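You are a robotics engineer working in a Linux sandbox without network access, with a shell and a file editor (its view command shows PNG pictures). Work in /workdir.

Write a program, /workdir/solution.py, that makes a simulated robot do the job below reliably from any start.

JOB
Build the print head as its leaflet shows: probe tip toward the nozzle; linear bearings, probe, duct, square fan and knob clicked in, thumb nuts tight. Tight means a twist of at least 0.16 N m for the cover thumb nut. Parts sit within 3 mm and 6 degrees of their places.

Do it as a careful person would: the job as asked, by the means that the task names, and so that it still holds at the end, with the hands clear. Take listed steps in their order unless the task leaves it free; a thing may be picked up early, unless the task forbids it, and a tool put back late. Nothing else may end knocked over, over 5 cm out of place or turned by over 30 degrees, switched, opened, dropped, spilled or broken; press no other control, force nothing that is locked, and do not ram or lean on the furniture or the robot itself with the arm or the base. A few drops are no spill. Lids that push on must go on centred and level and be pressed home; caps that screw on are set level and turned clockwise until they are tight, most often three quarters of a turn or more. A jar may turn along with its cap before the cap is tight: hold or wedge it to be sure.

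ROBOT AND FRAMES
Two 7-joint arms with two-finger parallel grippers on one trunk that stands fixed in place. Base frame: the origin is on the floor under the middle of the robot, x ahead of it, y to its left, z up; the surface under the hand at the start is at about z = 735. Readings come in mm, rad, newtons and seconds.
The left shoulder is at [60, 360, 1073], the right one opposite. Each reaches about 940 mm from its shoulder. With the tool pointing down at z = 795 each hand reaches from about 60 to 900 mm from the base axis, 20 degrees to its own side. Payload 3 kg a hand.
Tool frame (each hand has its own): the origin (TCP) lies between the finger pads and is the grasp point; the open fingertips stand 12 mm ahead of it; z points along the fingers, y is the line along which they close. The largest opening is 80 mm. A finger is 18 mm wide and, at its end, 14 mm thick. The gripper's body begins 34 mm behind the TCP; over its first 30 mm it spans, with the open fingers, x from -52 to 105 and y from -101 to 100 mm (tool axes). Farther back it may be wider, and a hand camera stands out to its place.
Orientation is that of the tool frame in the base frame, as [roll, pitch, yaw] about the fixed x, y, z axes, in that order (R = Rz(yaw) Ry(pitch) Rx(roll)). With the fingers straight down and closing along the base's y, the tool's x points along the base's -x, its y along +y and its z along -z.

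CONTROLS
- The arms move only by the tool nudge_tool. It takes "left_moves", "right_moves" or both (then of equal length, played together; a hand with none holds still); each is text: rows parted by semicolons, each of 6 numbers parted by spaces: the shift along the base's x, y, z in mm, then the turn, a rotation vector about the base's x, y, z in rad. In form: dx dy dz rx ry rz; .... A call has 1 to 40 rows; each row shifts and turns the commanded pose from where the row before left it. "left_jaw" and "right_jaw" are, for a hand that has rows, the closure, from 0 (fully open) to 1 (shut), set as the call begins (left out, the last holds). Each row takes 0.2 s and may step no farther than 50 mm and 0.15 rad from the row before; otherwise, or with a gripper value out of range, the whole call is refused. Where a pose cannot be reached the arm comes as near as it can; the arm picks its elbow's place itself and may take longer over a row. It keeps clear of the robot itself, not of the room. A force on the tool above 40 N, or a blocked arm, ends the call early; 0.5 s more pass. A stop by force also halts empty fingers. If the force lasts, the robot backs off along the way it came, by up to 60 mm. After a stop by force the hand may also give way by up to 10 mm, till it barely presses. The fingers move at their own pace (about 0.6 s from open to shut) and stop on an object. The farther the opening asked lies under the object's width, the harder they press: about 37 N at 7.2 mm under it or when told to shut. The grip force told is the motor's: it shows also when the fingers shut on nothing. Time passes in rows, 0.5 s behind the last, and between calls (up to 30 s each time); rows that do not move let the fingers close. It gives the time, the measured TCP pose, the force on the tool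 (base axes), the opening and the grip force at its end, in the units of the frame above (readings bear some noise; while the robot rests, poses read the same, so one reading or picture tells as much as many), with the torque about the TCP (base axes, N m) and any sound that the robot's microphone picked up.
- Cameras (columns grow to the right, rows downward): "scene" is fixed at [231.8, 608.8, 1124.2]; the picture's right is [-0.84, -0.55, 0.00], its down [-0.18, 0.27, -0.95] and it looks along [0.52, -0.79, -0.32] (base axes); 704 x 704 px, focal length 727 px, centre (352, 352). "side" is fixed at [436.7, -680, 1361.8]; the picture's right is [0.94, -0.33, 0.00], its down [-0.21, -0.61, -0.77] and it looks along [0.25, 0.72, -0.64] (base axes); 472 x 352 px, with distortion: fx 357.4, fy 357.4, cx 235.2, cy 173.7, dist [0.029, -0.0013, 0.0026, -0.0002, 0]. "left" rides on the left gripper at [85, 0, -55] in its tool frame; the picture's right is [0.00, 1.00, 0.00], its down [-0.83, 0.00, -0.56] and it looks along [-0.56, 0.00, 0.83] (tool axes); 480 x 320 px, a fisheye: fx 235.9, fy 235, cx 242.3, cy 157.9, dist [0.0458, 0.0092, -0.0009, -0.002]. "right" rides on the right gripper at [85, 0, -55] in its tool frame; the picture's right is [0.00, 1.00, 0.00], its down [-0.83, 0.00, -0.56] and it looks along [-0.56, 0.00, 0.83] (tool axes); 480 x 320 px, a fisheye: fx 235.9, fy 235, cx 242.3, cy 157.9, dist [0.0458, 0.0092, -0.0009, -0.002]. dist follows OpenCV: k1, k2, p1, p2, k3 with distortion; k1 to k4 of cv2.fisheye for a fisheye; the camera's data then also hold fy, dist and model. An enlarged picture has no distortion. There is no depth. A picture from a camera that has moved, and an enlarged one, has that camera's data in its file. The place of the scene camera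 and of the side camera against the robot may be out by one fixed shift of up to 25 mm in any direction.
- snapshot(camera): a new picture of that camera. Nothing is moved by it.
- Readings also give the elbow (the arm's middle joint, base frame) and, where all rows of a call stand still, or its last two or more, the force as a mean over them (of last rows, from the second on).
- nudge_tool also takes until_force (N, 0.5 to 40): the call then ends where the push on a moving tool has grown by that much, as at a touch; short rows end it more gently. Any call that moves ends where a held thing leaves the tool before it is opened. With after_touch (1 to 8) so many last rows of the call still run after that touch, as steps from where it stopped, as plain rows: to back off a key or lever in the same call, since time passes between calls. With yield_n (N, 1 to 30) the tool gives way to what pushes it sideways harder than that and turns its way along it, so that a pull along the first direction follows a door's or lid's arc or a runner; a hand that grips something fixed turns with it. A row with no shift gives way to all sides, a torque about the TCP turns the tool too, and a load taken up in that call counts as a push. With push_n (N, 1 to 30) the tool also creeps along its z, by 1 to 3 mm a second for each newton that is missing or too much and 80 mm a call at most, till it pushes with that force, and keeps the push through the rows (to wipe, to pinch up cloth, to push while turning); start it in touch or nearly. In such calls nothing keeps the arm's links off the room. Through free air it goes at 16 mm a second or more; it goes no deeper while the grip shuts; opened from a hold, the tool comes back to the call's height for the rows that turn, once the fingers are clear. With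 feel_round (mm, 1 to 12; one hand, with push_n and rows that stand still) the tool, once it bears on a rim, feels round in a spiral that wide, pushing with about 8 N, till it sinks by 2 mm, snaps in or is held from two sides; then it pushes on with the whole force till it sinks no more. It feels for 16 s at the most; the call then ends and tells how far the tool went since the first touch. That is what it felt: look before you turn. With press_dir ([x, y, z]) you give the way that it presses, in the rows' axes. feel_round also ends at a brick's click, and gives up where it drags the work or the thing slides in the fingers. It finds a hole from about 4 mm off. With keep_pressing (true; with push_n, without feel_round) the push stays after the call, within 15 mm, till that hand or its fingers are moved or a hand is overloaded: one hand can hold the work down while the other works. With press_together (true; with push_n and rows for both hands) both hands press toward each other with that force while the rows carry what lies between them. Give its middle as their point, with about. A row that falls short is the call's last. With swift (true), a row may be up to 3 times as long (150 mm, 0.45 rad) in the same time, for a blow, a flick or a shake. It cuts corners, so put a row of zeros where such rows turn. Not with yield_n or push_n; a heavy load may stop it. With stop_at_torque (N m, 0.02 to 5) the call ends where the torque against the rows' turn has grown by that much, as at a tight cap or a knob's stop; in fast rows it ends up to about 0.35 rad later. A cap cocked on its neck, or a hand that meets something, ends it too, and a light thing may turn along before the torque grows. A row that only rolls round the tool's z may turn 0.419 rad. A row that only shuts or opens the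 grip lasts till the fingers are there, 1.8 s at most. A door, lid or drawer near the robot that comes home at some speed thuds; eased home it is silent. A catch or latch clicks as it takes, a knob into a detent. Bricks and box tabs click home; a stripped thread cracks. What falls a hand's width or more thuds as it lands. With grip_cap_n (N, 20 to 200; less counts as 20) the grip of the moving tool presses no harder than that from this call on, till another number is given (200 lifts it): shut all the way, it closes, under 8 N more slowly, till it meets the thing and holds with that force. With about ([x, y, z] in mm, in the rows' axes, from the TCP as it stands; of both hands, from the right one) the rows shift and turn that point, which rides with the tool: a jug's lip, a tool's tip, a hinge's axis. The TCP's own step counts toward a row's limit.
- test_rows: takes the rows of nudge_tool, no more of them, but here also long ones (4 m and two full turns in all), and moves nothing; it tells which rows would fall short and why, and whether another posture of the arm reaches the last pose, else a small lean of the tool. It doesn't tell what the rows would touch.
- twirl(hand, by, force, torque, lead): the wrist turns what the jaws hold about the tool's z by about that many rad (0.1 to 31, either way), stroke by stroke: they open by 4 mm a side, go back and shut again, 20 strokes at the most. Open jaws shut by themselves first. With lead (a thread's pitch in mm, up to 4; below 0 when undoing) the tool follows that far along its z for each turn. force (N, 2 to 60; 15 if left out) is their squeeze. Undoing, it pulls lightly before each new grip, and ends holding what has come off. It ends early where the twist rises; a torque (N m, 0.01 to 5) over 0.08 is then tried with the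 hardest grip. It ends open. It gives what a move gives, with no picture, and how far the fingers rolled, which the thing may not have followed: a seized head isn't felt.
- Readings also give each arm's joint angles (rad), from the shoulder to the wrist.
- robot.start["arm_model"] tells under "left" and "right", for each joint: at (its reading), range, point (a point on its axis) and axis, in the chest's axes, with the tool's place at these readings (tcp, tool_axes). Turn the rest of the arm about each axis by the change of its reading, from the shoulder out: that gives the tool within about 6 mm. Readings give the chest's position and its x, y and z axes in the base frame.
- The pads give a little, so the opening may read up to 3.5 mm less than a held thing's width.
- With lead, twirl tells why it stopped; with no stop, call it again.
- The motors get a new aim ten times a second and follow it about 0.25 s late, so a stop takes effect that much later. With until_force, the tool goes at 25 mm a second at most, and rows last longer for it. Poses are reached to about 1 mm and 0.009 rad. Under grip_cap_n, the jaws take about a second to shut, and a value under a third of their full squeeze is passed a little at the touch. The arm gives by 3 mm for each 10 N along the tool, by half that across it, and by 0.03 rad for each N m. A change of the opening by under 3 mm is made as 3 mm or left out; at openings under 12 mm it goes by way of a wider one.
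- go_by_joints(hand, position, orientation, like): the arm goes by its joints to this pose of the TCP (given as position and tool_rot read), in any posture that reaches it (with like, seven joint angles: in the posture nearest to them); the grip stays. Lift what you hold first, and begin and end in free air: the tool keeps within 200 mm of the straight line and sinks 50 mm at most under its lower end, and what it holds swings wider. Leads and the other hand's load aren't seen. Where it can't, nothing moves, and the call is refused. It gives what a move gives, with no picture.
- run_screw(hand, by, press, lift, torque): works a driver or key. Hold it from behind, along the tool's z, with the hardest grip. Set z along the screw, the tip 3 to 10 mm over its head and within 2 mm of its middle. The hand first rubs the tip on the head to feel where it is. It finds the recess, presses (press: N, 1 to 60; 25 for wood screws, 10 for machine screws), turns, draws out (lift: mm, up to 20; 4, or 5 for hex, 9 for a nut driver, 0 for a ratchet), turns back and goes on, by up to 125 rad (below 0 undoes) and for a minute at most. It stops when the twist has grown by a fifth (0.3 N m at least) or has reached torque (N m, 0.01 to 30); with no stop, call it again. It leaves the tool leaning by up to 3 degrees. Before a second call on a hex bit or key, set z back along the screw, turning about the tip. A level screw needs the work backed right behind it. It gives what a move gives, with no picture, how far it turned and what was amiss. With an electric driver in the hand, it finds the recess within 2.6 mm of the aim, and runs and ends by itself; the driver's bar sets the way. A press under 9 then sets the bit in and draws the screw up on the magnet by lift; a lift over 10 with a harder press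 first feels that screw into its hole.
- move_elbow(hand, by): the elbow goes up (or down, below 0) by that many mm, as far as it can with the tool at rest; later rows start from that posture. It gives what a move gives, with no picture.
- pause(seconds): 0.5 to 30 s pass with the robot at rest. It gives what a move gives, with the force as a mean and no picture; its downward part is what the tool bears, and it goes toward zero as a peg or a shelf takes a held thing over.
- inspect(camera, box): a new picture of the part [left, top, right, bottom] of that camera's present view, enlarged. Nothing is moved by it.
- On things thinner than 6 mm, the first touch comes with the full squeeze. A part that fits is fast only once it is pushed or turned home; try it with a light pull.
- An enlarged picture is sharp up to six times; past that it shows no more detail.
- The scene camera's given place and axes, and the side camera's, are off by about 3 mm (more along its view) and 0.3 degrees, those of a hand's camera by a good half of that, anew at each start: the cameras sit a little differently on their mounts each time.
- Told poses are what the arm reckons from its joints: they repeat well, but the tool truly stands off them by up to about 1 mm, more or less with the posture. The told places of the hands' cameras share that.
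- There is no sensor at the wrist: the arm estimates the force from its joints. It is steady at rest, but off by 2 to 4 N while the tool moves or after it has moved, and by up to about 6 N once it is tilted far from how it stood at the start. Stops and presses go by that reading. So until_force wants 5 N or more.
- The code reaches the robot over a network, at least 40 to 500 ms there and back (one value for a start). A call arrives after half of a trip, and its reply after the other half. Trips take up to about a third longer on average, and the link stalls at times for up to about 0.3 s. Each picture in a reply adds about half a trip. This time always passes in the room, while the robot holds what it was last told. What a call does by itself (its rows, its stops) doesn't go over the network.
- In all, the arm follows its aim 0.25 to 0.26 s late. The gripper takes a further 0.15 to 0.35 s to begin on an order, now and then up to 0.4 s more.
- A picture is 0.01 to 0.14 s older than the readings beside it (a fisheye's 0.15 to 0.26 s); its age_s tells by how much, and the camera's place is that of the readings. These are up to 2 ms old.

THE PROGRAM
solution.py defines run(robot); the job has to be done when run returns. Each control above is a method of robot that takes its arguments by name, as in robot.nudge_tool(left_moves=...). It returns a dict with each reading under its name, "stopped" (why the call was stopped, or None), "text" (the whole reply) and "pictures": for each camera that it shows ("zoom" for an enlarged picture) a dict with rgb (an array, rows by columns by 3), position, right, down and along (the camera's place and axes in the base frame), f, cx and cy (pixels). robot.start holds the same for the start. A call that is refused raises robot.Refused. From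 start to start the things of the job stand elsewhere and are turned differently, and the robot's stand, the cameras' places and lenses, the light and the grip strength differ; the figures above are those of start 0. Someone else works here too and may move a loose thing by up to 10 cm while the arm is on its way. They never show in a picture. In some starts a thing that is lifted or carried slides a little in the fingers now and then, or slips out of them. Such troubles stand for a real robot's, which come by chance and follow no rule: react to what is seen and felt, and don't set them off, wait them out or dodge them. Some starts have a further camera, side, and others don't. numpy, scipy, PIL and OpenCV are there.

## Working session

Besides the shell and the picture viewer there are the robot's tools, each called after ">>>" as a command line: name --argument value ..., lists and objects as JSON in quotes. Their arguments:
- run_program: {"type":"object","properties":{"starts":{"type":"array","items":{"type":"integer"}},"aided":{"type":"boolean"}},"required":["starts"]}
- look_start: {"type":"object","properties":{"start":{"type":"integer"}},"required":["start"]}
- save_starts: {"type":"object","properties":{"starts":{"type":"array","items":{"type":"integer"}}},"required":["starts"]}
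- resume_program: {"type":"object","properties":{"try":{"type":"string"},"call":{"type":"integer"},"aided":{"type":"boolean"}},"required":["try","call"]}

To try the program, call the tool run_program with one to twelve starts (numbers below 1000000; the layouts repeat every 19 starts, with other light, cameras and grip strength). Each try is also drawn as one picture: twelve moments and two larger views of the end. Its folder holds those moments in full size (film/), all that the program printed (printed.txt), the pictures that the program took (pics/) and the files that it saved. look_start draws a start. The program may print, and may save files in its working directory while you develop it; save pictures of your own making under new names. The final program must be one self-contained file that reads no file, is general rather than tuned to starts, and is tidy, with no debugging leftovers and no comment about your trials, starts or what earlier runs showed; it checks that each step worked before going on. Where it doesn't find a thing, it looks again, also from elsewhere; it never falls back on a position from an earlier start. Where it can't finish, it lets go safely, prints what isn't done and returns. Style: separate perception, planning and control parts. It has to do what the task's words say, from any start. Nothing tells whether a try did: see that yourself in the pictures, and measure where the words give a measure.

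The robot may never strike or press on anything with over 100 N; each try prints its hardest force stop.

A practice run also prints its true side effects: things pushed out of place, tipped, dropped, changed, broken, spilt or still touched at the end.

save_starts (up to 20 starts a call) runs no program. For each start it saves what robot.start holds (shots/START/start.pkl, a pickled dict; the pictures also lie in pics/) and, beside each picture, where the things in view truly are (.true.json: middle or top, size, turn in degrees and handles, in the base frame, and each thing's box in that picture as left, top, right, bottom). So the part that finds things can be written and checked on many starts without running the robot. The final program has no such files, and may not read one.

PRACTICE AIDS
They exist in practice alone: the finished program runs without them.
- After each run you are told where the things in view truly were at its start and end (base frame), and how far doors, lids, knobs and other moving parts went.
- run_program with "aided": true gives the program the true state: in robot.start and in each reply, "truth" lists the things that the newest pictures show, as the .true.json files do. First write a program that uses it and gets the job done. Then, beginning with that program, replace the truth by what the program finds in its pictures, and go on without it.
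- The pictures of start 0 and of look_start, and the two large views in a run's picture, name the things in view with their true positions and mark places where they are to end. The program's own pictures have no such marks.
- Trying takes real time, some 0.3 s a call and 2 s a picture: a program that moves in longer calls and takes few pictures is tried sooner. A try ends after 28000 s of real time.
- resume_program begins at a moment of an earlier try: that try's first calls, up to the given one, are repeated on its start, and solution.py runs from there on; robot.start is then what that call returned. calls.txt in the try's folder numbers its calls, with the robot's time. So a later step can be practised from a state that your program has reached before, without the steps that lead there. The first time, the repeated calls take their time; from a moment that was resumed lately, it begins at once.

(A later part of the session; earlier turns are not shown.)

```bash
cd /workdir && cat src/00*.py src/10_geometry.py src/20_kit.py 2>/dev/null
```

```text
"""Builds the spare print head as its leaflet shows.

The file has five parts: geometry, the kit's shapes and seats, perception, planning and control.
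Lengths are in mm, angles in rad, forces in N. A pose is a 4 x 4 matrix.
"""
import itertools
from contextlib import suppress
from dataclasses import dataclass, field
from functools import cached_property, lru_cache

import cv2
import numpy as np
from scipy.spatial import ConvexHull, Delaunay, cKDTree
from scipy.spatial.transform import Rotation

# =====================================================================================
# Geometry
# =====================================================================================

UP = np.array([0.0, 0.0, 1.0])


def pose(position=(0, 0, 0), turn=(0, 0, 0)):
    """A pose from a position and a rotation vector or matrix."""
    turn = np.asarray(turn, float)
    T = np.eye(4)
    T[:3, :3] = turn if turn.ndim == 2 else cv2.Rodrigues(turn)[0]
    T[:3, 3] = position
    return T


def level_pose(x=0.0, y=0.0, z=0.0, yaw=0.0):
    return pose((x, y, z), (0, 0, yaw))


def shifted(T, shift):
    return pose(shift) @ T


def inverse(T):
    return pose(-T[:3, :3].T @ T[:3, 3], T[:3, :3].T)


def apply(T, points):
    return np.asarray(points, float) @ T[:3, :3].T + T[:3, 3]


def yaw_of(T):
    return np.arctan2(T[1, 0], T[0, 0])


def tilt_of(T):
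    return np.arccos(np.clip(T[2, 2], -1, 1))


def turn_between(A, B):
    """The rotation vector, in the outer frame, that turns pose A into pose B."""
    return Rotation.from_matrix(B[:3, :3] @ A[:3, :3].T).as_rotvec()


def gap_between(A, B):
    return np.linalg.norm(B[:3, 3] - A[:3, 3])


def angle_between(A, B):
    return np.linalg.norm(turn_between(A, B))


def blend(A, B, share):
    return pose((A + share * (B - A))[:3, 3], share * turn_between(A, B)) @ pose(turn=A[:3, :3])


def wrap(angle, period=2 * np.pi):
    return (angle + period / 2) % period - period / 2


def unit(v):
    return v / (np.linalg.norm(v, axis=-1, keepdims=True) + 1e-12)


def circle(radius, x=0.0, y=0.0, sides=32):
    a = np.arange(sides) * 2 * np.pi / sides
    radius *= 2 / (1 + np.cos(np.pi / sides))
    return np.c_[x + radius * np.cos(a), y + radius * np.sin(a)]


def rectangle(width, depth, x=0.0, y=0.0, corner=0.0, steps=5):
    """A rectangle's outline; its corners are rounded, or with steps=1 cut off."""
    points = []
    for k, (sx, sy) in enumerate(((1, 1), (-1, 1), (-1, -1), (1, -1))):
        for a in (k + np.linspace(0, 1, steps + 1 if corner else 1)) * np.pi / 2:
            points.append((x + sx * (width / 2 - corner) + corner * np.cos(a),
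                           y + sy * (depth / 2 - corner) + corner * np.sin(a)))
    return np.array(points)


def lay(outline, level, axis=2):
    """Lays a flat outline into the plane at `level` across the given axis."""
    return np.insert(np.asarray(outline, float), axis, level, axis=1)


def prism(outline, low, high, axis=2):
    return np.r_[lay(outline, low, axis), lay(outline, high, axis)]


def mark(outline, level, axis=2, facing=1):
    """A closed line drawn on a flat face, such as the rim of a hole."""
    line = lay(outline, level, axis)
    return line, np.tile(np.eye(3)[axis] * facing, (len(line), 1))


def band(outline, level, axis):
    """A closed line drawn round a rod."""
    line = lay(outline, level, axis)
    return line, unit(line + np.roll(line, -1, 0) - 2 * line.mean(0))


class Shape:
    """A rigid thing made of coloured convex solids, with lines marked on its faces."""

    CREASE = np.cos(np.radians(35))

    def __init__(self, solids, marks=(), spacing=0.8):
        self.solids = solids
        self.palette = sorted({colour for _, colour in solids})
        self.corners = np.concatenate([points for points, _ in solids])
        self.low, self.high = self.corners.min(0), self.corners.max(0)
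        self.middle = (self.low + self.high) / 2
        self.radius = np.linalg.norm(self.corners - self.middle, axis=1).max()
        hulls = [ConvexHull(points) for points, _ in solids]
        self.planes = [np.unique(hull.equations.round(7), axis=0) for hull in hulls]
        self.balls = [(h.points.mean(0), np.linalg.norm(h.points - h.points.mean(0), axis=1).max()) for h in hulls]
        self._sample_edges(hulls, marks, spacing)
        self._sample_faces(hulls, [colour for _, colour in solids], 2.5 * spacing)

    def _sample_edges(self, hulls, marks, spacing):
        segments = [(line, np.roll(line, -1, 0), normals, normals) for line, normals in marks]
        for hull in hulls:
            normals = hull.equations[:, :3]
            face, corner = np.nonzero(hull.neighbors > np.arange(len(normals))[:, None])
            other = hull.neighbors[face, corner]
            bent = np.sum(normals[face] * normals[other], 1) < 0.9999
            face, corner, other = face[bent], corner[bent], other[bent]
            ends = [hull.points[hull.simplices[face, (corner + k) % 3]] for k in (1, 2)]
            segments.append((*ends, normals[face], normals[other]))
        a, b, one, two = (np.concatenate(column) for column in zip(*segments))
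        length = np.linalg.norm(b - a, axis=1)
        count = np.maximum(1, (length / spacing + 0.37).astype(int))
        k = np.repeat(np.arange(len(a)), count)
        share = (np.arange(len(k)) - np.repeat(np.cumsum(count) - count, count) + 0.5) / count[k]
        points = a[k] + (b - a)[k] * share[:, None]
        bare = ~(self.contains(points + 0.2 * one[k] - 0.1 * two[k]) | self.contains(points + 0.2 * two[k] - 0.1 * one[k]))
        k = k[bare]
        self.edge_points, self.edge_tangents = points[bare], unit(b - a)[k]
        self.edge_normals = one[k], two[k]
        agreement = np.sum(one[k] * two[k], 1)
        self.edge_drawn = (agreement < self.CREASE) | (agreement > 0.99999)

    def _sample_faces(self, hulls, colours, spacing):
        triangles = np.concatenate([hull.points[hull.simplices] for hull in hulls])
        normals = np.concatenate([hull.equations[:, :3] for hull in hulls])
        colours = np.repeat(colours, [len(hull.simplices) for hull in hulls])
        sides = triangles[:, 1:] - triangles[:, :1]
        area = np.cumsum(np.linalg.norm(np.cross(sides[:, 0], sides[:, 1]), axis=1) / 2)
        k = np.searchsorted(area, np.arange(spacing ** 2 / 2, area[-1], spacing ** 2))
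        shares = np.outer(np.arange(1, len(k) + 1), (0.7548777, 0.5698403)) % 1
        shares = np.where(shares.sum(1, keepdims=True) > 1, 1 - shares, shares)
        points = triangles[k, 0] + np.einsum('ni,nij->nj', shares, sides[k])
        bare = ~self.contains(points + 0.1 * normals[k])
        self.face_points, self.face_normals, self.face_colours = points[bare], normals[k][bare], colours[k][bare]

    def clearance(self, points):
        """About how far each point is from the shape; below 0 inside it."""
        return np.min([(points @ planes[:, :3].T + planes[:, 3]).max(1) for planes in self.planes], axis=0)

    def contains(self, points):
        return self.clearance(points) < 0

    def hides(self, points, eye, margin=-0.08):
        """Which points the shape, grown by `margin`, hides from the eye."""
        hidden = np.zeros(len(points), bool)
        rays = unit(eye - points)
        for planes, (centre, radius) in zip(self.planes, self.balls):
            offset = centre - points
            ahead = np.einsum('ij,ij->i', offset, rays)
            reach = radius + 2 * max(margin, 0)
            near = ~hidden & (ahead > -reach) & (np.einsum('ij,ij->i', offset, offset) - ahead ** 2 < reach ** 2)
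            if near.any():
                rate = rays[near] @ planes[:, :3].T + 1e-12
                cut = (margin - planes[:, 3] - points[near] @ planes[:, :3].T) / rate
                hidden[near] = np.where(rate < 0, cut, 0).max(1) < np.where(rate > 0, cut, 1e9).min(1)
        return hidden

    def visible_edges(self, eye, most=None):
        """Points on the edges that show from the eye, and the edges' directions."""
        rays = unit(eye - self.edge_points)
        one, two = (np.einsum('ij,ij->i', normals, rays) for normals in self.edge_normals)
        k = np.flatnonzero(((one > 0) != (two > 0)) | (self.edge_drawn & (np.minimum(one, two) > 0.1)))
        k = thin_out(k, most)
        k = k[~self.hides(self.edge_points[k], eye)]
        return self.edge_points[k], self.edge_tangents[k]

    def visible_faces(self, eye, most=None):
        """Points on the faces that show from the eye, by colour."""
        facing = np.einsum('ij,ij->i', self.face_normals, unit(eye - self.face_points)) > 0.3
        faces = {colour: thin_out(self.face_points[facing & (self.face_colours == colour)], most) for colour in self.palette}
        return {colour: points[~self.hides(points, eye)] for colour, points in faces.items()}


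def joined(things):
    """One shape made of (shape, pose) pairs."""
    return Shape([(apply(T, points), colour) for shape, T in things for points, colour in shape.solids], spacing=1.5)


def thin_out(items, most):
    return items if most is None or len(items) <= most else items[np.linspace(0, len(items) - 1, most).astype(int)]


# =====================================================================================
# The kit and the hand: shapes, seats and grips
# =====================================================================================
# Each part's frame has its origin in the plane on which the part lies, with z up.


def post(radius, low, high, x=0.0, y=0.0, sides=24):
    return prism(circle(radius, x, y, sides), low, high)


def peg(radius, low, high, x=0.0, y=0.0, chamfer=0.6):
    return np.r_[post(radius, low, high - chamfer, x, y, 20), lay(circle(radius - chamfer, x, y, 20), high)]


def block(width, depth, low, high, x=0.0, y=0.0, corner=0.0, steps=5):
    return prism(rectangle(width, depth, x, y, corner, steps), low, high)


def rim(radius, level, x=0.0, y=0.0):
    return mark(circle(radius, x, y, 20 if radius < 4 else 40), level)


def wall_pair(gap, length, top, x, y, axis):
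    """Two facing walls along the given axis, with a lead-in at the top."""
    across, along = (x, y) if axis == 1 else (y, x)
    section = ((0, 5.9), (2.7, 5.9), (2.7, top), (1.2, top), (0, top - 1.5))
    return [prism([(across + side * (gap / 2 + u), z) for u, z in section], along - length / 2, along + length / 2, axis)
            for side in (-1, 1)]


def pocket(width, depth, top, x, y):
    return wall_pair(width, depth + 5.4, top, x, y, 1) + wall_pair(depth, width + 0.01, top, x, y, 0)


def square_of(half, x=0.0, y=0.0):
    return [(x + a * half, y + b * half) for a in (-1, 1) for b in (-1, 1)]


def carriage_shape():
    teal = [block(128, 152, 0, 5.9, corner=7.1)]
    teal += pocket(24.6, 15.6, 11.9, -38, 63) + pocket(24.6, 15.6, 11.9, 22, 63) + pocket(43.2, 43.2, 14.9, -8, 22)
    teal += pocket(23, 27, 33, -16, -20) + [block(23, 27, 5.9, 29.9, -16, -20)]
    teal += wall_pair(12.6, 17.2, 21.9, -51, -36, 1) + [block(12.6, 17.2, 5.9, 13.8, -51, -36)]
    teal += [peg(2, 5.9, 17.4, 14.5, -10.4), peg(2, 5.9, 17.4, 55, -48), peg(2.9, 5.9, 14.2, 21, -66)]
    for x, y in square_of(16, -16, -20):
        teal += [post(2.7, 5.9, 46.5, x, y, 16), peg(1.5, 46.5, 51.5, x, y)]
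    teal += [post(5, 5.9, 29.5, x, 22) for x in (-50, 34)]
    studs = [peg(2.4, 29.5, 63.9, x, 22) for x in (-50, 34)]
    return Shape([(s, 'teal') for s in teal] + [(s, 'metal') for s in studs], spacing=1.2)


def probe_shape():
    outline, end = circle(6, 0, 6), circle(5, 0, 6)
    return Shape([(np.r_[prism(outline, -14, 21, 1), lay(end, 22, 1)], 'metal'),
                  (np.r_[prism(outline, -21, -14, 1), lay(end, -22, 1)], 'orange')], [band(outline, -14, 1)])


def bearing_shape():
    outline = circle(7.5, 0, 7.5)
    marks = [band(outline, x, 0) for x in (-8.8, -7.7, 7.7, 8.8)]
    marks += [mark(circle(6.3, 0, 7.5), 12 * side, 0, side) for side in (-1, 1)]
    return Shape([(np.r_[prism(outline, -11.4, 11.4, 0), prism(circle(6.9, 0, 7.5), -12, 12, 0)], 'metal')], marks)


def duct_shape():
    spout = np.r_[lay(rectangle(16, 15, 0, 7.5), -10.99, 0), lay(rectangle(10.2, 10.4, 2, 17.8), -26.9, 0)]
    return Shape([(block(22, 16, 0, 15, corner=1.5, steps=3), 'purple'), (spout, 'purple')], [rim(4, 15)])


def blower_shape():
    lugs = ((21, -18), (-19.5, 19.6))
    solids = [post(23, 0, 14.7, sides=48), block(19.8, 26.6, 0, 14.8, -13, -13.7)] + [post(5, 0, 14.7, *p) for p in lugs]
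    return Shape([(s, 'black') for s in solids], [rim(14.9, 14.7), rim(7, 14.7)] + [rim(3.2, 14.7, *p) for p in lugs])


def hot_end_shape():
    metal = [block(21.9, 1.6, 0, 15.9, 0, y) for y in np.linspace(-12.2, 12.2, 8)]
    metal += [block(14, 25, 1.5, 14.5), prism(circle(2, 0, 8, 12), -20, -13, 1)]
    nozzle = np.r_[prism(circle(3, 0, 8, 12), -35, -31, 1), [[0, -39, 8]]]
    return Shape([(s, 'metal') for s in metal] + [(block(19.6, 11.9, 1.2, 14.8, 0, -26, 1.5, 3), 'blue'), (nozzle, 'metal')])


def motor_shape():
    solids = [(block(41.8, 41.8, 0, 6, corner=3, steps=1), 'metal'), (block(41.7, 41.7, 6, 18, corner=5, steps=1), 'black'),
              (block(41.8, 41.8, 18, 23.9, corner=3, steps=1), 'metal'), (post(10.7, 23.9, 25.8, sides=32), 'metal'),
              (peg(2.5, 25.8, 57), 'metal')]
    sides = rectangle(41.9, 41.9, corner=4, steps=1)
    return Shape(solids, [rim(1.55, 23.9, *p) for p in square_of(15.5)] + [band(sides, z, 2) for z in (6, 18)])


def body_shape():
    solids = [(block(100, 38, 0, 6.5, corner=5.2), 'orange'), (peg(2.4, 6.5, 16.8, -17), 'metal'),
              (post(1.79, 16.7, 17, -17), 'plain')]
    solids += [(post(6, 6.5, 17.6, x), 'orange') for x in (-42, 42)]
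    return Shape(solids, [rim(12.3, 6.5), rim(2.8, 17.6, -42), rim(2.8, 17.6, 42)])


def ring_shape(radius, height, chamfer, colour, rims):
    solid = np.r_[post(radius, chamfer, height - chamfer, sides=32), post(radius - chamfer, 0, height, sides=32)]
    return Shape([(solid, colour)], [rim(r, height) for r in rims], spacing=0.6)


def cover_shape():
    return Shape([(block(100, 32, 0, 7, corner=5.2), 'white')], [rim(4.05, 7), rim(3.7, 7, -42), rim(3.7, 7, 42)])


def nut_shape():
    return Shape([(post(10.7, 4.6, 12.9, sides=48), 'red'), (post(7, 0, 4.6), 'red')], [rim(4.55, 13), rim(2.8, 13)], 0.6)


def knob_shape():
    cap = np.r_[post(8, 7.2, 9.2, sides=32), lay(circle(7.2), 10)]
    return Shape([(post(11.8, 0.3, 7.2, sides=48), 'yellow'), (cap, 'yellow')], spacing=0.6)


def fan_shape():
    return Shape([(block(41, 41, 0, 10, corner=3.1), 'black')], [rim(17.9, 10), rim(6, 10)] + [rim(2.5, 10, *p) for p in square_of(16)])


@lru_cache(maxsize=None)
def hand_shape(opening):
    """The gripper in its tool frame: fingers, palm, the box on its back and the wrist."""
    solids = []
    for side in (-1, 1):
        def section(width, inner, outer, z):
            return lay(rectangle(width, outer - inner, 0, side * (opening + inner + outer) / 2), z)
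        solids += [np.r_[section(12, 0, 14.5, 12), section(18, 0, 14.5, 9), section(18, 0, 15, -6)],
                   np.r_[section(18, 6, 15, -6), section(21, 11, 26.5, -23), section(21, 11, 26.5, -35)]]
    solids.append(np.concatenate([lay(rectangle(x, y), z) for x, y, z in
                                  ((34, 194, -34), (42, 206, -42), (64, 206, -95), (44, 206, -126))]))
    solids += [block(26, 36, -86, -44, -40), post(65, -260, -100, sides=12)]
    return Shape([(s, 'white') for s in solids], spacing=20)


def pads_shape(opening):
    """The two faces of each finger pad that the hand's camera sees, in the tool frame."""
    faces = []
    for side in (-1, 1):
        faces += [block(0.02, 9.4, -5.15, 9.7, 9, side * (opening + 9.4) / 2), block(18, 8.1, -5.15, -5.13, 0, side * (opening + 8.1) / 2)]
    return Shape([(s, 'black') for s in faces], spacing=0.6)


@dataclass(frozen=True)
class Grip:
    """A way to hold a part, in the part's frame."""
    x: float
    y: float
    closing: float      # the direction along which the fingers close
    width: float
    tips: float         # the fingertips' height over the part's base
    cost: float = 0.0


@dataclass(eq=False)
class Kind:
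    """One kind of part."""
    name: str
    shape: Shape
    cue: str            # the colour by which it is first spotted
    turns: int          # how many turned poses look and fit alike; 0 for a round part
    grips: list
    axis: tuple = None  # for a part that lies like a rod

    def yaws(self, step):
        return np.arange(0, 2 * np.pi / self.turns, step) if self.turns else [0.0]

    @cached_property
    def twins(self):
        """The turns that change nothing."""
        return [level_pose(yaw=yaw) for yaw in np.linspace(0, 2 * np.pi, self.turns or 36, endpoint=False)]

    def like(self, T, other):
        """Of the poses that look like T, the one that is turned least from the other."""
        yaw = yaw_of(inverse(T) @ other)
        return T @ level_pose(yaw=yaw - wrap(yaw, 2 * np.pi / self.turns) if self.turns else yaw)


@dataclass(eq=False)
class Seat:
    """Where a part belongs, in the carriage's frame."""
    kind: Kind
    place: tuple
    entry: float        # how far over its seat the part is clear of what it goes on or in
    fixing: str = 'rests'
    slide: float = 0.0  # the last stretch, which it has to go without being held

    @property
    def pose(self):
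        return pose(self.place)


TABLE_Z = 735.0
ALONG_X, ALONG_Y = 0.0, np.pi / 2
HAND_CAMERA = Shape([(block(40, 32, -88, -48, 91), 'black')], spacing=20)

CARRIAGE = Kind('carriage', carriage_shape(), 'teal', 1, [Grip(-16, -20, ALONG_X, 28.4, 23), Grip(-16, -20, ALONG_Y, 32.4, 23)])
PROBE = Kind('probe', probe_shape(), 'orange', 1, [Grip(0, -20, ALONG_X, 12, 1.5), Grip(0, 0, ALONG_Y, 44, 1.5, 1)], (0, 1, 0))
BEARING = Kind('bearing', bearing_shape(), 'metal', 2, [Grip(0, 0, ALONG_X, 24, 7.5), Grip(0, 0, ALONG_Y, 15, 1.5, 1)], (1, 0, 0))
DUCT = Kind('duct', duct_shape(), 'purple', 1, [Grip(-8, 1.5, ALONG_X, 38, 4), Grip(0, 0, ALONG_Y, 16, 5, 0.5)])
BLOWER = Kind('blower', blower_shape(), 'black', 1, [Grip(-15, -1.2, ALONG_Y, 51.6, 8.5)])
HOT_END = Kind('hot end', hot_end_shape(), 'blue', 1, [Grip(0, 0, ALONG_X, 22, 6.5)])
MOTOR = Kind('motor', motor_shape(), 'metal', 4, [Grip(0, 0, ALONG_Y, 5, 39), Grip(0, 0, ALONG_X, 42, 14, 1)])
BODY = Kind('extruder body', body_shape(), 'orange', 1, [Grip(24, 0, ALONG_Y, 38, 1)])
IDLER = Kind('idler wheel', ring_shape(8, 10, 0.5, 'metal', (6.15, 4.7, 3.25)), 'metal', 0, [Grip(0, 0, ALONG_Y, 16, 1.5)])
GEAR = Kind('drive gear', ring_shape(7, 14, 0.3, 'yellow', (3.3,)), 'yellow', 0, [Grip(0, 0, ALONG_Y, 14, 6)])
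COVER = Kind('cover', cover_shape(), 'white', 2, [Grip(-8, 0, ALONG_Y, 32, 1)])
NUT = Kind('thumb nut', nut_shape(), 'red', 0, [Grip(0, 0, ALONG_Y, 22, 2.5)])
KNOB = Kind('knob', knob_shape(), 'yellow', 0, [Grip(0, 0, ALONG_Y, 24, 1)])
FAN = Kind('square fan', fan_shape(), 'black', 4, [Grip(0, 0, ALONG_X, 41, 1.5)])
KINDS = (PROBE, BEARING, DUCT, BLOWER, HOT_END, MOTOR, BODY, IDLER, GEAR, COVER, NUT, KNOB, FAN)

# The leaflet's steps, in its order.
SEATS = (Seat(PROBE, (-51, -36, 13.9), 8, 'clicks', slide=2),
         Seat(BEARING, (-38, 63, 5.9), 6, 'clicks'),
         Seat(BEARING, (22, 63, 5.9), 6, 'clicks'),
         Seat(DUCT, (21, -66, 5.9), 8.3, 'clicks'),
         Seat(BLOWER, (34, -30, 5.9), 11.5, slide=7.5),
         Seat(HOT_END, (-16, -20, 29.9), 3.1),
         Seat(MOTOR, (-8, 22, 5.9), 9),
         Seat(BODY, (-8, 22, 29.9), 34),
         Seat(IDLER, (-25, 22, 36.4), 10.5),
         Seat(GEAR, (-8, 22, 31.8), 31),
         Seat(COVER, (-8, 22, 47.5), 16.5),
         Seat(NUT, (-50, 22, 54.5), 9.5, 'screws'),
         Seat(NUT, (34, 22, 54.5), 9.5, 'screws'),
         Seat(KNOB, (-8, 22, 56), 7, 'clicks'),
         Seat(FAN, (-16, -20, 46.5), 5, 'clicks'))
```

```bash
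cd /workdir && cat src/30_view.py src/32_find.py
```

```text
# =====================================================================================
# Perception
# =====================================================================================

# colour: hue, the hue's half width (degrees), least saturation
HUES = {'teal': (168, 26, 0.3), 'orange': (18, 15, 0.5), 'red': (-3, 15, 0.42),
        'yellow': (47, 17, 0.36), 'purple': (278, 30, 0.3), 'blue': (222, 22, 0.42)}


def ramp(value, low, high):
    return np.clip((value - low) / (high - low), 0, 1).astype(np.float32)


def sample(image, pixels):
    """Reads an image between its pixels; `pixels` has the form rows x columns x 2."""
    return cv2.remap(image, np.ascontiguousarray(pixels, np.float32), None, cv2.INTER_LINEAR, borderMode=cv2.BORDER_REPLICATE)


class View:
    """One picture with its camera.

    `blockers` are (shape, pose) pairs that may stand in the way, and `usual_table` is the table's colour in other pictures.
    """

    def __init__(self, picture, mount_error=np.eye(4), blockers=(), told=None, usual_table=None):
        axes = np.array([picture['right'], picture['down'], picture['along']], float).T
        self.told = pose(picture['position'], Rotation.from_matrix(axes).as_matrix()) if told is None else told
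        self.camera = self.told @ mount_error
        self.focal = np.array([picture['f'], picture.get('fy', picture['f'])], float)
        self.centre = np.array([picture['cx'], picture['cy']], float) - 0.5
        self.fisheye = picture.get('model') == 'fisheye'
        self.radial = np.array(picture.get('dist', ()), float)[:4 if self.fisheye else 2]
        self.image = cv2.GaussianBlur(np.asarray(picture['rgb'], np.float32), (0, 0), 0.8)
        self.size = np.array(self.image.shape[1::-1])
        self.blockers = list(blockers)
        self.usual_table = usual_table
        self._fields = {}

    def _stretch(self, r):
        return 1 + sum(k * r ** (2 * i + 2) for i, k in enumerate(self.radial))

    def to_pixels(self, local):
        """Projects points that are given in the camera's frame."""
        if not len(self.radial):
            return local[..., :2] / np.maximum(local[..., 2:], 1) * self.focal + self.centre
        out = np.linalg.norm(local[..., :2], axis=-1, keepdims=True) + 1e-9
        r = np.arctan2(out, local[..., 2:]) if self.fisheye else out / np.maximum(local[..., 2:], 1)
        return local[..., :2] / out * r * self._stretch(r) * self.focal + self.centre

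    def project(self, points):
        return self.to_pixels(apply(inverse(self.camera), points))

    def rays(self, pixels):
        flat = (np.asarray(pixels, float) - self.centre) / self.focal
        r = seen = np.linalg.norm(flat, axis=-1, keepdims=True) + 1e-9
        for _ in range(6):
            r = seen / self._stretch(r)
        angle = r if self.fisheye else np.arctan(r)
        return np.concatenate([flat / seen * np.sin(angle), np.cos(angle)], -1) @ self.camera[:3, :3].T

    def on_level(self, pixels, z):
        """Where the rays through these pixels meet the level z."""
        rays = self.rays(pixels)
        return self.camera[:3, 3] + rays * (z - self.camera[2, 3]) / np.minimum(rays[..., 2:], -0.05)

    def scale_at(self, point):
        """Pixels per mm at a point."""
        return self.focal[0] / np.linalg.norm(point - self.camera[:3, 3])

    def shows(self, points, border=2.0):
        """Which points are in the picture and behind no blocker."""
        pixels = self.project(points)
        clear = np.all((pixels > border) & (pixels < self.size - 1 - border), axis=1)
        for shape, T in self.blockers:
            back = inverse(T)
            clear[clear] = ~shape.hides(apply(back, points[clear]), apply(back, self.camera[:3, 3]), 0.8)
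        return clear

    @cached_property
    def table_colour(self):
        pixels = self.image[::4, ::4].reshape(-1, 3)
        grey = pixels[(np.ptp(pixels, axis=1) < 0.22 * pixels.max(1)) & (pixels.max(1) > 25)]
        if self.usual_table is None:
            return np.median(grey if len(grey) > 100 else pixels, axis=0) + 0.1
        grey = grey[np.abs(np.log(grey.mean(1) / self.usual_table.mean())) < 0.4]
        return np.median(grey, axis=0) if len(grey) > 0.15 * len(pixels) else self.usual_table

    @cached_property
    def noise(self):
        return max(0.15, np.median(np.linalg.norm(self.image[::3, 2:] - self.image[::3, :-2], axis=2)) / 2)

    @cached_property
    def colours(self):
        """For each colour, how well each pixel has it (0 to 1)."""
        balanced = (self.image / self.table_colour).astype(np.float32)
        hue, saturation, value = cv2.split(cv2.cvtColor(balanced, cv2.COLOR_RGB2HSV))
        lit = ramp(saturation * value, 0.06, 0.14)
        maps = {name: lit * ramp(-np.abs(wrap(hue - middle, 360)), -width - 4, -width + 4) * ramp(saturation, least - 0.08, least + 0.08)
                for name, (middle, width, least) in HUES.items()}
        maps['black'] = ramp(-value, -0.62, -0.48) * (1 - ramp(saturation * value, 0.14, 0.22))
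        maps['white'] = ramp(value, 1.05, 1.25) * ramp(-saturation, -0.28, -0.2)
        maps['plain'] = ramp(-saturation, -0.65, -0.5)
        maps['vivid'] = lit * ramp(saturation, 0.3, 0.45)
        maps['metal'] = self.relief * (1 - maps['vivid'])
        maps['table'] = ramp(-self.relief, -0.8, -0.4) * ramp(-saturation, -0.3, -0.2) * ramp(value, 0.25, 0.4)
        return maps

    @cached_property
    def _edges(self):
        """Each pixel's edge direction as a doubled angle, scaled to 0..1 by how sharp the edge is."""
        dx, dy = (cv2.Sobel(self.image, cv2.CV_32F, *order, scale=1 / 8) for order in ((1, 0), (0, 1)))
        xx, yy, xy = ((a * b).sum(2) for a, b in ((dx, dx), (dy, dy), (dx, dy)))
        ridge = cv2.morphologyEx(np.sqrt(xx + yy), cv2.MORPH_TOPHAT, cv2.getStructuringElement(cv2.MORPH_ELLIPSE, (7, 7)))
        tensor = cv2.GaussianBlur(np.dstack([xx - yy, 2 * xy, xx + yy + 1e-6]), (0, 0), 0.7)
        return tensor[..., :2] / tensor[..., 2:] * ramp(ridge, 0.8 * self.noise, 1.5 + 2.5 * self.noise)[..., None]

    @cached_property
    def relief(self):
        return np.linalg.norm(self._edges, axis=2)

    def edge_field(self, blur):
        blur = round(max(blur, 0.7), 1)
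        if blur not in self._fields:
            self._fields[blur] = cv2.GaussianBlur(self._edges, (0, 0), blur) * max(1.0, blur / 1.5)
        return self._fields[blur]

    def edges_of(self, shape, T, most=None, border=2.0):
        """A shape's visible edge points (in its own frame), their pixels and the edges' normals in the picture."""
        points, tangents = shape.visible_edges(apply(inverse(T), self.camera[:3, 3]), most)
        world = apply(T, points)
        pixels = self.project(world)
        along = (self.project(apply(T, points + 0.1 * tangents)) - pixels) / (0.1 * self.scale_at(T[:3, 3]))
        keep = self.shows(world, border) & (np.linalg.norm(along, axis=1) > 0.25)
        return points[keep], pixels[keep], unit(along[keep])[:, ::-1] * (1, -1)

    def faces_of(self, shape, T, most=None):
        """A shape's visible face points (in its own frame), by colour. Bare metal has none of its own."""
        faces = shape.visible_faces(apply(inverse(T), self.camera[:3, 3]), most)
        faces = {colour: points[self.shows(apply(T, points))] for colour, points in faces.items() if colour != 'metal'}
        return {colour: points for colour, points in faces.items() if len(points)}

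    def _slopes_across(self, pixels, normals, span):
        """How sharply the colour changes along short lines across edge points; soft shading is left out."""
        lines = pixels[:, None] + normals[:, None] * np.arange(-span - 5, span + 6)[:, None]
        profile = sum(sample(self.image, lines + k * (normals[:, None, ::-1] * (-1, 1))) for k in (-2, 0, 2)) / 3
        slope = np.linalg.norm(profile[:, 2:] - profile[:, :-2], axis=2) / 2
        return cv2.morphologyEx(slope, cv2.MORPH_TOPHAT, np.ones((1, 9)))[:, 4:-4]

    def edge_share(self, shape, T):
        """The share of a shape's edges that show as sharp edges in the picture."""
        _, pixels, normals = self.edges_of(shape, T, 500, 8)
        if len(pixels) < 12:
            return 0.0
        near = int(np.clip(round(0.3 * self.scale_at(T[:3, 3])), 1, 3))
        return float(ramp(self._slopes_across(pixels, normals, near).max(1), 0.6 * self.noise, 0.6 + 1.6 * self.noise).mean())

    def match_edges(self, shape, T, reach):
        """Seeks the picture's edges within `reach` of the shape's.

        Gives the shape's points, the pixels found, the normals (scaled from pixels to mm) and weights.
        """
        scale = self.scale_at(apply(T, shape.middle))
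        span = max(3, int(reach * scale))
        points, pixels, normals = self.edges_of(shape, T, 1500, span + 3)
        if not len(points):
            return points, pixels, normals, np.zeros(0)
        steps = np.arange(1 - span, span)
        slope = self._slopes_across(pixels, normals, span)
        before, at, after = slope[:, :-2], slope[:, 1:-1], slope[:, 2:]
        peaks = (at >= before) & (at > after) & (at > 0.4 + self.noise)
        best = np.arange(len(points)), np.argmax(peaks * np.sqrt(at) * np.exp(-(steps / span) ** 2), axis=1)
        offset = steps[best[1]] + 0.5 * (before - after)[best] / np.minimum((before - 2 * at + after)[best], -1e-6)
        ok = peaks[best]
        found = pixels[ok] + normals[ok] * offset[ok, None]
        return points[ok], found, normals[ok] / scale, np.minimum(at[best][ok] / 6, 1)


def likeness(view, shape, T, shifts=np.zeros((1, 3)), slack=0.3):
    """How well a view shows the shape at T, shifted by each of `shifts`: its edges' and its colours' share."""
    middle = apply(T, shape.middle)

    def moved(points):
        world = apply(T, points)
        pixels = view.project(world)
        rates = np.stack([view.project(world + step) - pixels for step in np.eye(3)])
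        return (shifts @ rates.reshape(3, -1)).reshape(len(shifts), -1, 2) + pixels

    points, _, normals = view.edges_of(shape, T, 260)
    if len(points) < 12:
        return np.zeros(len(shifts)), np.zeros(len(shifts))
    doubled = np.c_[normals[:, 0] ** 2 - normals[:, 1] ** 2, 2 * normals[:, 0] * normals[:, 1]]
    seen = sample(view.edge_field(slack * view.scale_at(middle)), moved(points))
    edges = seen.reshape(len(shifts), -1) @ doubled.ravel() / len(points)
    faces = [sample(view.colours[colour], moved(points)).mean(1) for colour, points in view.faces_of(shape, T, 100).items()]
    return edges, np.mean(faces, axis=0) if faces else np.ones(len(shifts))


def score(view, shape, T):
    return view.edge_share(shape, T) * float(likeness(view, shape, T)[1][0])


def search(view, shape, poses, shifts, slack, count=1):
    """Tries each pose with each shift; gives the best few that are unlike each other."""
    ranked = []
    for T in poses:
        edges, colour = likeness(view, shape, T, shifts, slack)
        merit = (edges + 0.15) * colour
        ranked.append((merit.max(), shifted(T, shifts[merit.argmax()])))
    best = []
    for _, T in sorted(ranked, key=lambda item: -item[0]):
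        if len(best) < count and all(angle_between(T, B) > 0.15 or gap_between(T, B) > 4 for B in best):
            best.append(T)
    return best


def shift_grid(reach, step, axes=np.eye(3)[:2]):
    line = np.arange(-round(reach / step), round(reach / step) + 1) * step
    return np.array([(a, b) for a in line for b in line if np.hypot(a, b) <= reach + step / 2]) @ axes


def adjust(views, shapes, place, spread, reaches, guess=0.0):
    """Robust least squares on edges, with one shape for each view.

    place(x) gives each shape's pose, and `spread` how far each unknown is expected to be from 0.
    """
    spread = np.asarray(spread, float)
    x = guess / spread
    for reach in reaches:
        matches = [view.match_edges(shape, T, reach) for view, shape, T in zip(views, shapes, place(x * spread))]
        trust = np.concatenate([weights * 40 / max(len(weights), 80) for *_, weights in matches]) / 0.07 ** 2

        def misfit(x):
            return np.concatenate([np.sum((view.project(apply(T, points)) - pixels) * normals, 1)
                                   for view, T, (points, pixels, normals, _) in zip(views, place(x * spread), matches)])

        start = misfit(x)
        slopes = np.array([(misfit(x + 1e-3 * e) - start) / 1e-3 for e in np.eye(len(x))]).T
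        step = np.zeros(len(x))
        for _ in range(5):
            weights = trust / (1 + ((start + slopes @ step) / (0.35 * reach)) ** 2) ** 2
            step = -np.linalg.solve(slopes.T @ (slopes * weights[:, None]) + np.eye(len(x)), slopes.T @ (weights * start) + x)
        x = x + step
    return x * spread


def refine(views, shape, T, spread, frame=None, reaches=(2.0, 1.4, 1.0, 0.7, 0.5)):
    """Fits a pose to the edges. `spread` is for three shifts and three turns in `frame` (level at T if left out)."""
    frame = pose(T[:3, 3]) if frame is None else frame
    local = inverse(frame) @ T

    def place(x):
        return [frame @ pose(x[:3], x[3:]) @ local] * len(views)

    return place(adjust(views, [shape] * len(views), place, spread, reaches))[0]


def calibrate(views, carriage, pad_view, tool, opening):
    """How a hand camera truly sits against its told place, and the carriage's pose.

    It takes views of the carriage from several sides and one of the hand's own pads.
    """
    def place(x):
        error = pose(x[4:7], x[7:10])
        things = [shifted(carriage @ level_pose(*x[:4]), sag) for sag in x[16:].reshape(-1, 3)] + [tool @ pose(x[10:13], x[13:16])]
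        return [view.camera @ inverse(view.told @ error) @ T for view, T in zip(views + [pad_view], things)]

    spread = [5, 5, 0.7, 0.05, 2, 2, 4] + [0.005] * 3 + [0.05] * 3 + [0.001] * 3 + [0.25] * 3 * len(views)
    shapes = [CARRIAGE.shape] * len(views) + [pads_shape(opening)]
    x = adjust(views, shapes, place, spread, (6, 5, 4, 3, 2, 1.4))
    x = adjust(views + [pad_view], shapes, place, spread, (3, 2.5, 2, 1.4, 1.0, 0.7), x)
    return pose(x[4:7], x[7:10]), carriage @ level_pose(*x[:4])


@dataclass(eq=False)
class Sighting:
    """A part, where it was seen and how well it matched."""
    kind: Kind
    pose: np.ndarray
    score: float = 0.0
    views: int = 1

    @property
    def middle(self):
        return apply(self.pose, self.kind.shape.middle)

    @property
    def trust(self):
        """Colour and size make a match more telling."""
        return self.score + 0.3 * (self.kind.cue != 'metal') + 0.005 * self.kind.shape.radius + 0.3 * (1 - 1 / self.views)

    def covers(self, points, margin=0.0):
        """Which points lie over the part's outline."""
        local = apply(inverse(self.pose), points)[..., :2]
        return np.all((local > self.kind.shape.low[:2] - margin) & (local < self.kind.shape.high[:2] + margin), axis=-1)


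@lru_cache(maxsize=None)
def cue_of(kind):
    """The middle of a part's telling colour and the area that it covers, seen from above."""
    points = kind.shape.face_points[kind.shape.face_colours == kind.cue]
    return points.mean(0), ConvexHull(points[:, :2]).volume


def spots(view, kind):
    """Points where a patch of about the part's colour and size shows."""
    middle, area = cue_of(kind)
    level = TABLE_Z + middle[2]
    cue = view.colours[kind.cue]
    if kind.cue == 'metal':
        blur = 0.6 * np.sqrt(area / np.pi) * view.scale_at(view.on_level(view.centre, level)) / 2
        small = cv2.resize(cue, None, fx=0.5, fy=0.5, interpolation=cv2.INTER_AREA)
        blobs = cv2.GaussianBlur(small, (0, 0), blur) - cv2.GaussianBlur(small, (0, 0), 2.5 * blur)
        peaks = (blobs > 0.09) & (blobs == cv2.dilate(blobs, np.ones((int(2 * blur) * 2 + 1,) * 2)))
        return list(view.on_level(2 * np.argwhere(peaks)[:, ::-1] + 0.5, level))
    mask = (cue > 0.5) & (view.relief < 0.6) if kind.cue == 'white' else cue > 0.5
    outlines, _ = cv2.findContours(cv2.morphologyEx(np.uint8(mask), cv2.MORPH_OPEN, np.ones((3, 3))), cv2.RETR_LIST, cv2.CHAIN_APPROX_SIMPLE)
    patches = [cv2.moments(np.float32(view.on_level(outline[:, 0], level)[:, :2])) for outline in outlines if len(outline) > 3]
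    return [np.array([m['m10'] / m['m00'], m['m01'] / m['m00'], level]) for m in patches if 0.4 * area < m['m00'] < 1.6 * area + 200]


def bare_round(view, points, gaps):
    """How much bare table shows round the outline of these points, at the given gaps from it."""
    pixels = view.project(points)
    outward = unit(circle(1.0, sides=48))
    outline = pixels[np.argmax(outward @ pixels.T, axis=1)]
    ring = np.concatenate([outline + outward * gap * view.scale_at(points[0]) for gap in gaps])
    ring = ring[view.shows(view.on_level(ring, TABLE_Z))]
    return float(sample(view.colours['table'], ring[None]).mean()) if len(ring) else 0.0


def sightings(view, kind):
    """Everything in a view that may be this part, lying on the table."""
    middle, _ = cue_of(kind)
    room = lay(circle(np.linalg.norm(kind.shape.corners - middle, axis=1).max()), 0)
    return [sight(view, kind, spot) for spot in spots(view, kind) if bare_round(view, spot + room, (5, 9)) > 0.6]


def along_streaks(views, kind, T):
    """Turns a lying rod until it runs along the streaks of light on it."""
    turns = np.linspace(-0.3, 0.3, 61)
    votes = np.exp(-turns ** 2) * 1e-3
    for view in views:
        points = apply(T, kind.shape.visible_faces(apply(inverse(T), view.camera[:3, 3]))['metal'])
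        points = points[view.shows(points)]
        if len(points):
            pixels = view.project(points)
            seen = sample(view.edge_field(1.5), pixels[None])[0] @ (1, 1j)
            for k, turn in enumerate(turns):
                way = unit(view.project(points + (T @ level_pose(yaw=turn))[:3, :3] @ kind.axis) - pixels) @ (1, 1j)
                votes[k] += np.abs(seen) @ np.exp(-(np.angle(-seen / way ** 2) / 0.15) ** 2)
    return T @ level_pose(yaw=turns[votes.argmax()])


def fit_lying(views, kind, T, slack, height_spread=0.01):
    """Fits the pose of a part that lies level."""
    reaches = (2.5 * slack, 1.5 * slack, slack)
    T = refine(views, kind.shape, T, (3, 3, height_spread, 1e-4, 1e-4, 0.1 if kind.turns else 1e-4), reaches=reaches)
    if kind.axis:
        T = refine(views, kind.shape, along_streaks(views, kind, T), (3, 3, height_spread, 1e-4, 1e-4, 1e-4), reaches=reaches)
    return T


def sight(view, kind, spot, reach=None):
    """The best pose on the table for a part whose telling colour is near `spot`."""
    shape, (middle, _) = kind.shape, cue_of(kind)
    slack = 0.5 + shape.radius / 50
    reach = reach or 4 + shape.radius / 4
    poses = [level_pose(*spot[:2], TABLE_Z, yaw) @ level_pose(*-middle[:2]) for yaw in kind.yaws(3 * slack / shape.radius)]
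    found = [fit_lying([view], kind, T, slack) for T in search(view, shape, poses, shift_grid(reach, 1.2 * slack), slack, 3)]
    merits = [score(view, shape, T) * bare_round(view, apply(T, shape.corners), (5, 9)) for T in found]
    return Sighting(kind, found[np.argmax(merits)], max(merits))


def sight_carriage(view, kind, near):
    """The carriage, with what is built on it, where the most teal shows round a point."""
    pixels = np.argwhere(view.colours['teal'][::3, ::3] > 0.5)[:, ::-1] * 3
    points = view.on_level(pixels, TABLE_Z + 8)
    for radius in (170, 130, 110, 110, 110):
        close = points[np.linalg.norm((points - near)[:, :2], axis=1) < radius]
        if len(close) < 30:
            return Sighting(kind, pose(near))
        near = np.append(cv2.minAreaRect(np.float32(close[:, :2]))[0], TABLE_Z) if radius < 130 else close.mean(0)
    return sight(view, kind, near)


def fit_flat(views, shape, T, reaches=(2.0, 1.4, 1.0, 0.7, 0.5)):
    T = refine(views, shape, T, (2, 2, 1, 1e-4, 1e-4, 0.02), reaches=reaches)
    return level_pose(*T[:3, 3], yaw_of(T))


def fit_swivelled(view, shape, T, pivot):
    """The pose of a thing that may have been turned a little, clockwise, about an upright axis through the pivot."""
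    poses = [pose(pivot, (0, 0, -turn)) @ shifted(T, -pivot) for turn in np.arange(0, 0.37, 0.03)]
    return fit_flat([view], shape, search(view, shape, poses, shift_grid(3, 1), 1.2)[0])


def fit_held(view, kind, grip, tool, held):
    """A held part's pose in the tool's frame, which is `held` unless it has slid, and how well that matches.

    One view tells little of the distance, so a small miss is put down to the height at which the part was gripped.
    """
    shape = kind.shape
    swivel = 0.05 if grip.width < 6 else 0.01 if kind.turns else 1e-4
    kept = refine([view], shape, tool @ held, (0.05, 0.7, 0.7, 0.01, 0.02, swivel), tool)
    slack = 0.3 + shape.radius / 70
    poses = [tool @ pose(turn=(0, pitch, 0)) @ held for pitch in np.linspace(-0.3, 0.3, 13)]
    slid = [refine([view], shape, T, (1, 0.7, 1, 0.01, 0.03, swivel), tool)
            for T in search(view, shape, poses, shift_grid(10, 1.3 * slack, tool[:3, [0, 2]].T), slack, 2)]
    scores = [score(view, shape, T) for T in [kept] + slid]
    best = np.argmax(scores) if max(scores) > scores[0] + 0.12 else 0
    return inverse(tool) @ ([kept] + slid)[best], scores[best]


def fit_seated(views, kind, target):
    """The pose of a part that should be at the target."""
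    T = refine(views, kind.shape, target, (0.4, 0.4, 2, 0.02, 0.02, 0.02 if kind.turns else 1e-4), reaches=(3, 2, 1.4, 1.0, 0.7, 0.5))
    return Sighting(kind, T, min(score(view, kind.shape, T) for view in views))


def fine_pattern(view):
    """Three layers: where the picture shows the room, its fine detail at an even contrast, and where it shows bare table."""
    pixels = np.stack(np.meshgrid(*(np.arange(2, side, 4) for side in view.size)), -1)
    free = view.shows(view.camera[:3, 3] + 400 * view.rays(pixels.reshape(-1, 2))).reshape(pixels.shape[:2])
    free &= np.linalg.norm((pixels - view.centre) / view.size, axis=2) < 0.6
    free = cv2.resize(cv2.erode(np.uint8(free), np.ones((5, 5))), tuple(view.size))
    grey = np.log(view.image.mean(2) + 5)
    fine = grey - cv2.GaussianBlur(grey, (0, 0), 3)
    fine /= np.sqrt(cv2.GaussianBlur(fine ** 2, (0, 0), 4) + (3 * np.median(np.abs(fine))) ** 2 + 1e-6)
    return np.dstack([free, fine * free, view.colours['table'] * free]).astype(np.float32)


def clutter_in(views, centre):
    """Points on whatever stands on the table, each at the height at which wide views from many places agree."""
    patterns = [fine_pattern(view) for view in views]
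    grid = np.stack(np.meshgrid(np.arange(-360, 400, 20), np.arange(-560, 560, 20)), -1) + centre[:2]

    def layers_at(height):
        points = np.insert(grid, 2, TABLE_Z + height, axis=2)
        maps = [cv2.resize(np.float32(view.project(points)), None, fx=10, fy=10) for view in views]
        return np.moveaxis([sample(pattern, pixels) for pattern, pixels in zip(patterns, maps)], 3, 0)

    def agreement(height):
        shown, fine, _ = layers_at(height)
        pairs = np.maximum(shown.sum(0) * (shown.sum(0) - 1), 9)
        return cv2.GaussianBlur((fine.sum(0) ** 2 - (fine ** 2).sum(0)) / pairs, (0, 0), 2.5)[::3, ::3]

    heights = np.arange(0, 280, 4.0)
    match = np.array([agreement(height).ravel() for height in heights])
    best, height = match.max(0), heights[match.argmax(0)]
    places = cv2.resize(grid, None, fx=10, fy=10)[::3, ::3].reshape(-1, 2)
    height[(best < 0.22) | outshone(views, np.c_[places, TABLE_Z + height], best)] = 0
    shown, _, table = layers_at(0).sum(1)[:, ::3, ::3].reshape(3, -1)
    return np.c_[places, TABLE_Z + height][table <= np.where(height > 12, 0.9, 0.15) * shown]


def outshone(views, points, merits):
    """Which points have, in most views, a much better one on their line of sight."""
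    votes = np.zeros(len(points))
    for view in views:
        shown = view.shows(points)
        columns, rows = view.project(points[shown]).round().astype(int).T
        best = np.zeros(view.size[::-1], np.float32)
        np.maximum.at(best, (rows, columns), merits[shown])
        votes[shown] += np.sign(cv2.dilate(best, np.ones((5, 5)))[rows, columns] - 1.25 * merits[shown])
    return votes >= 0
```

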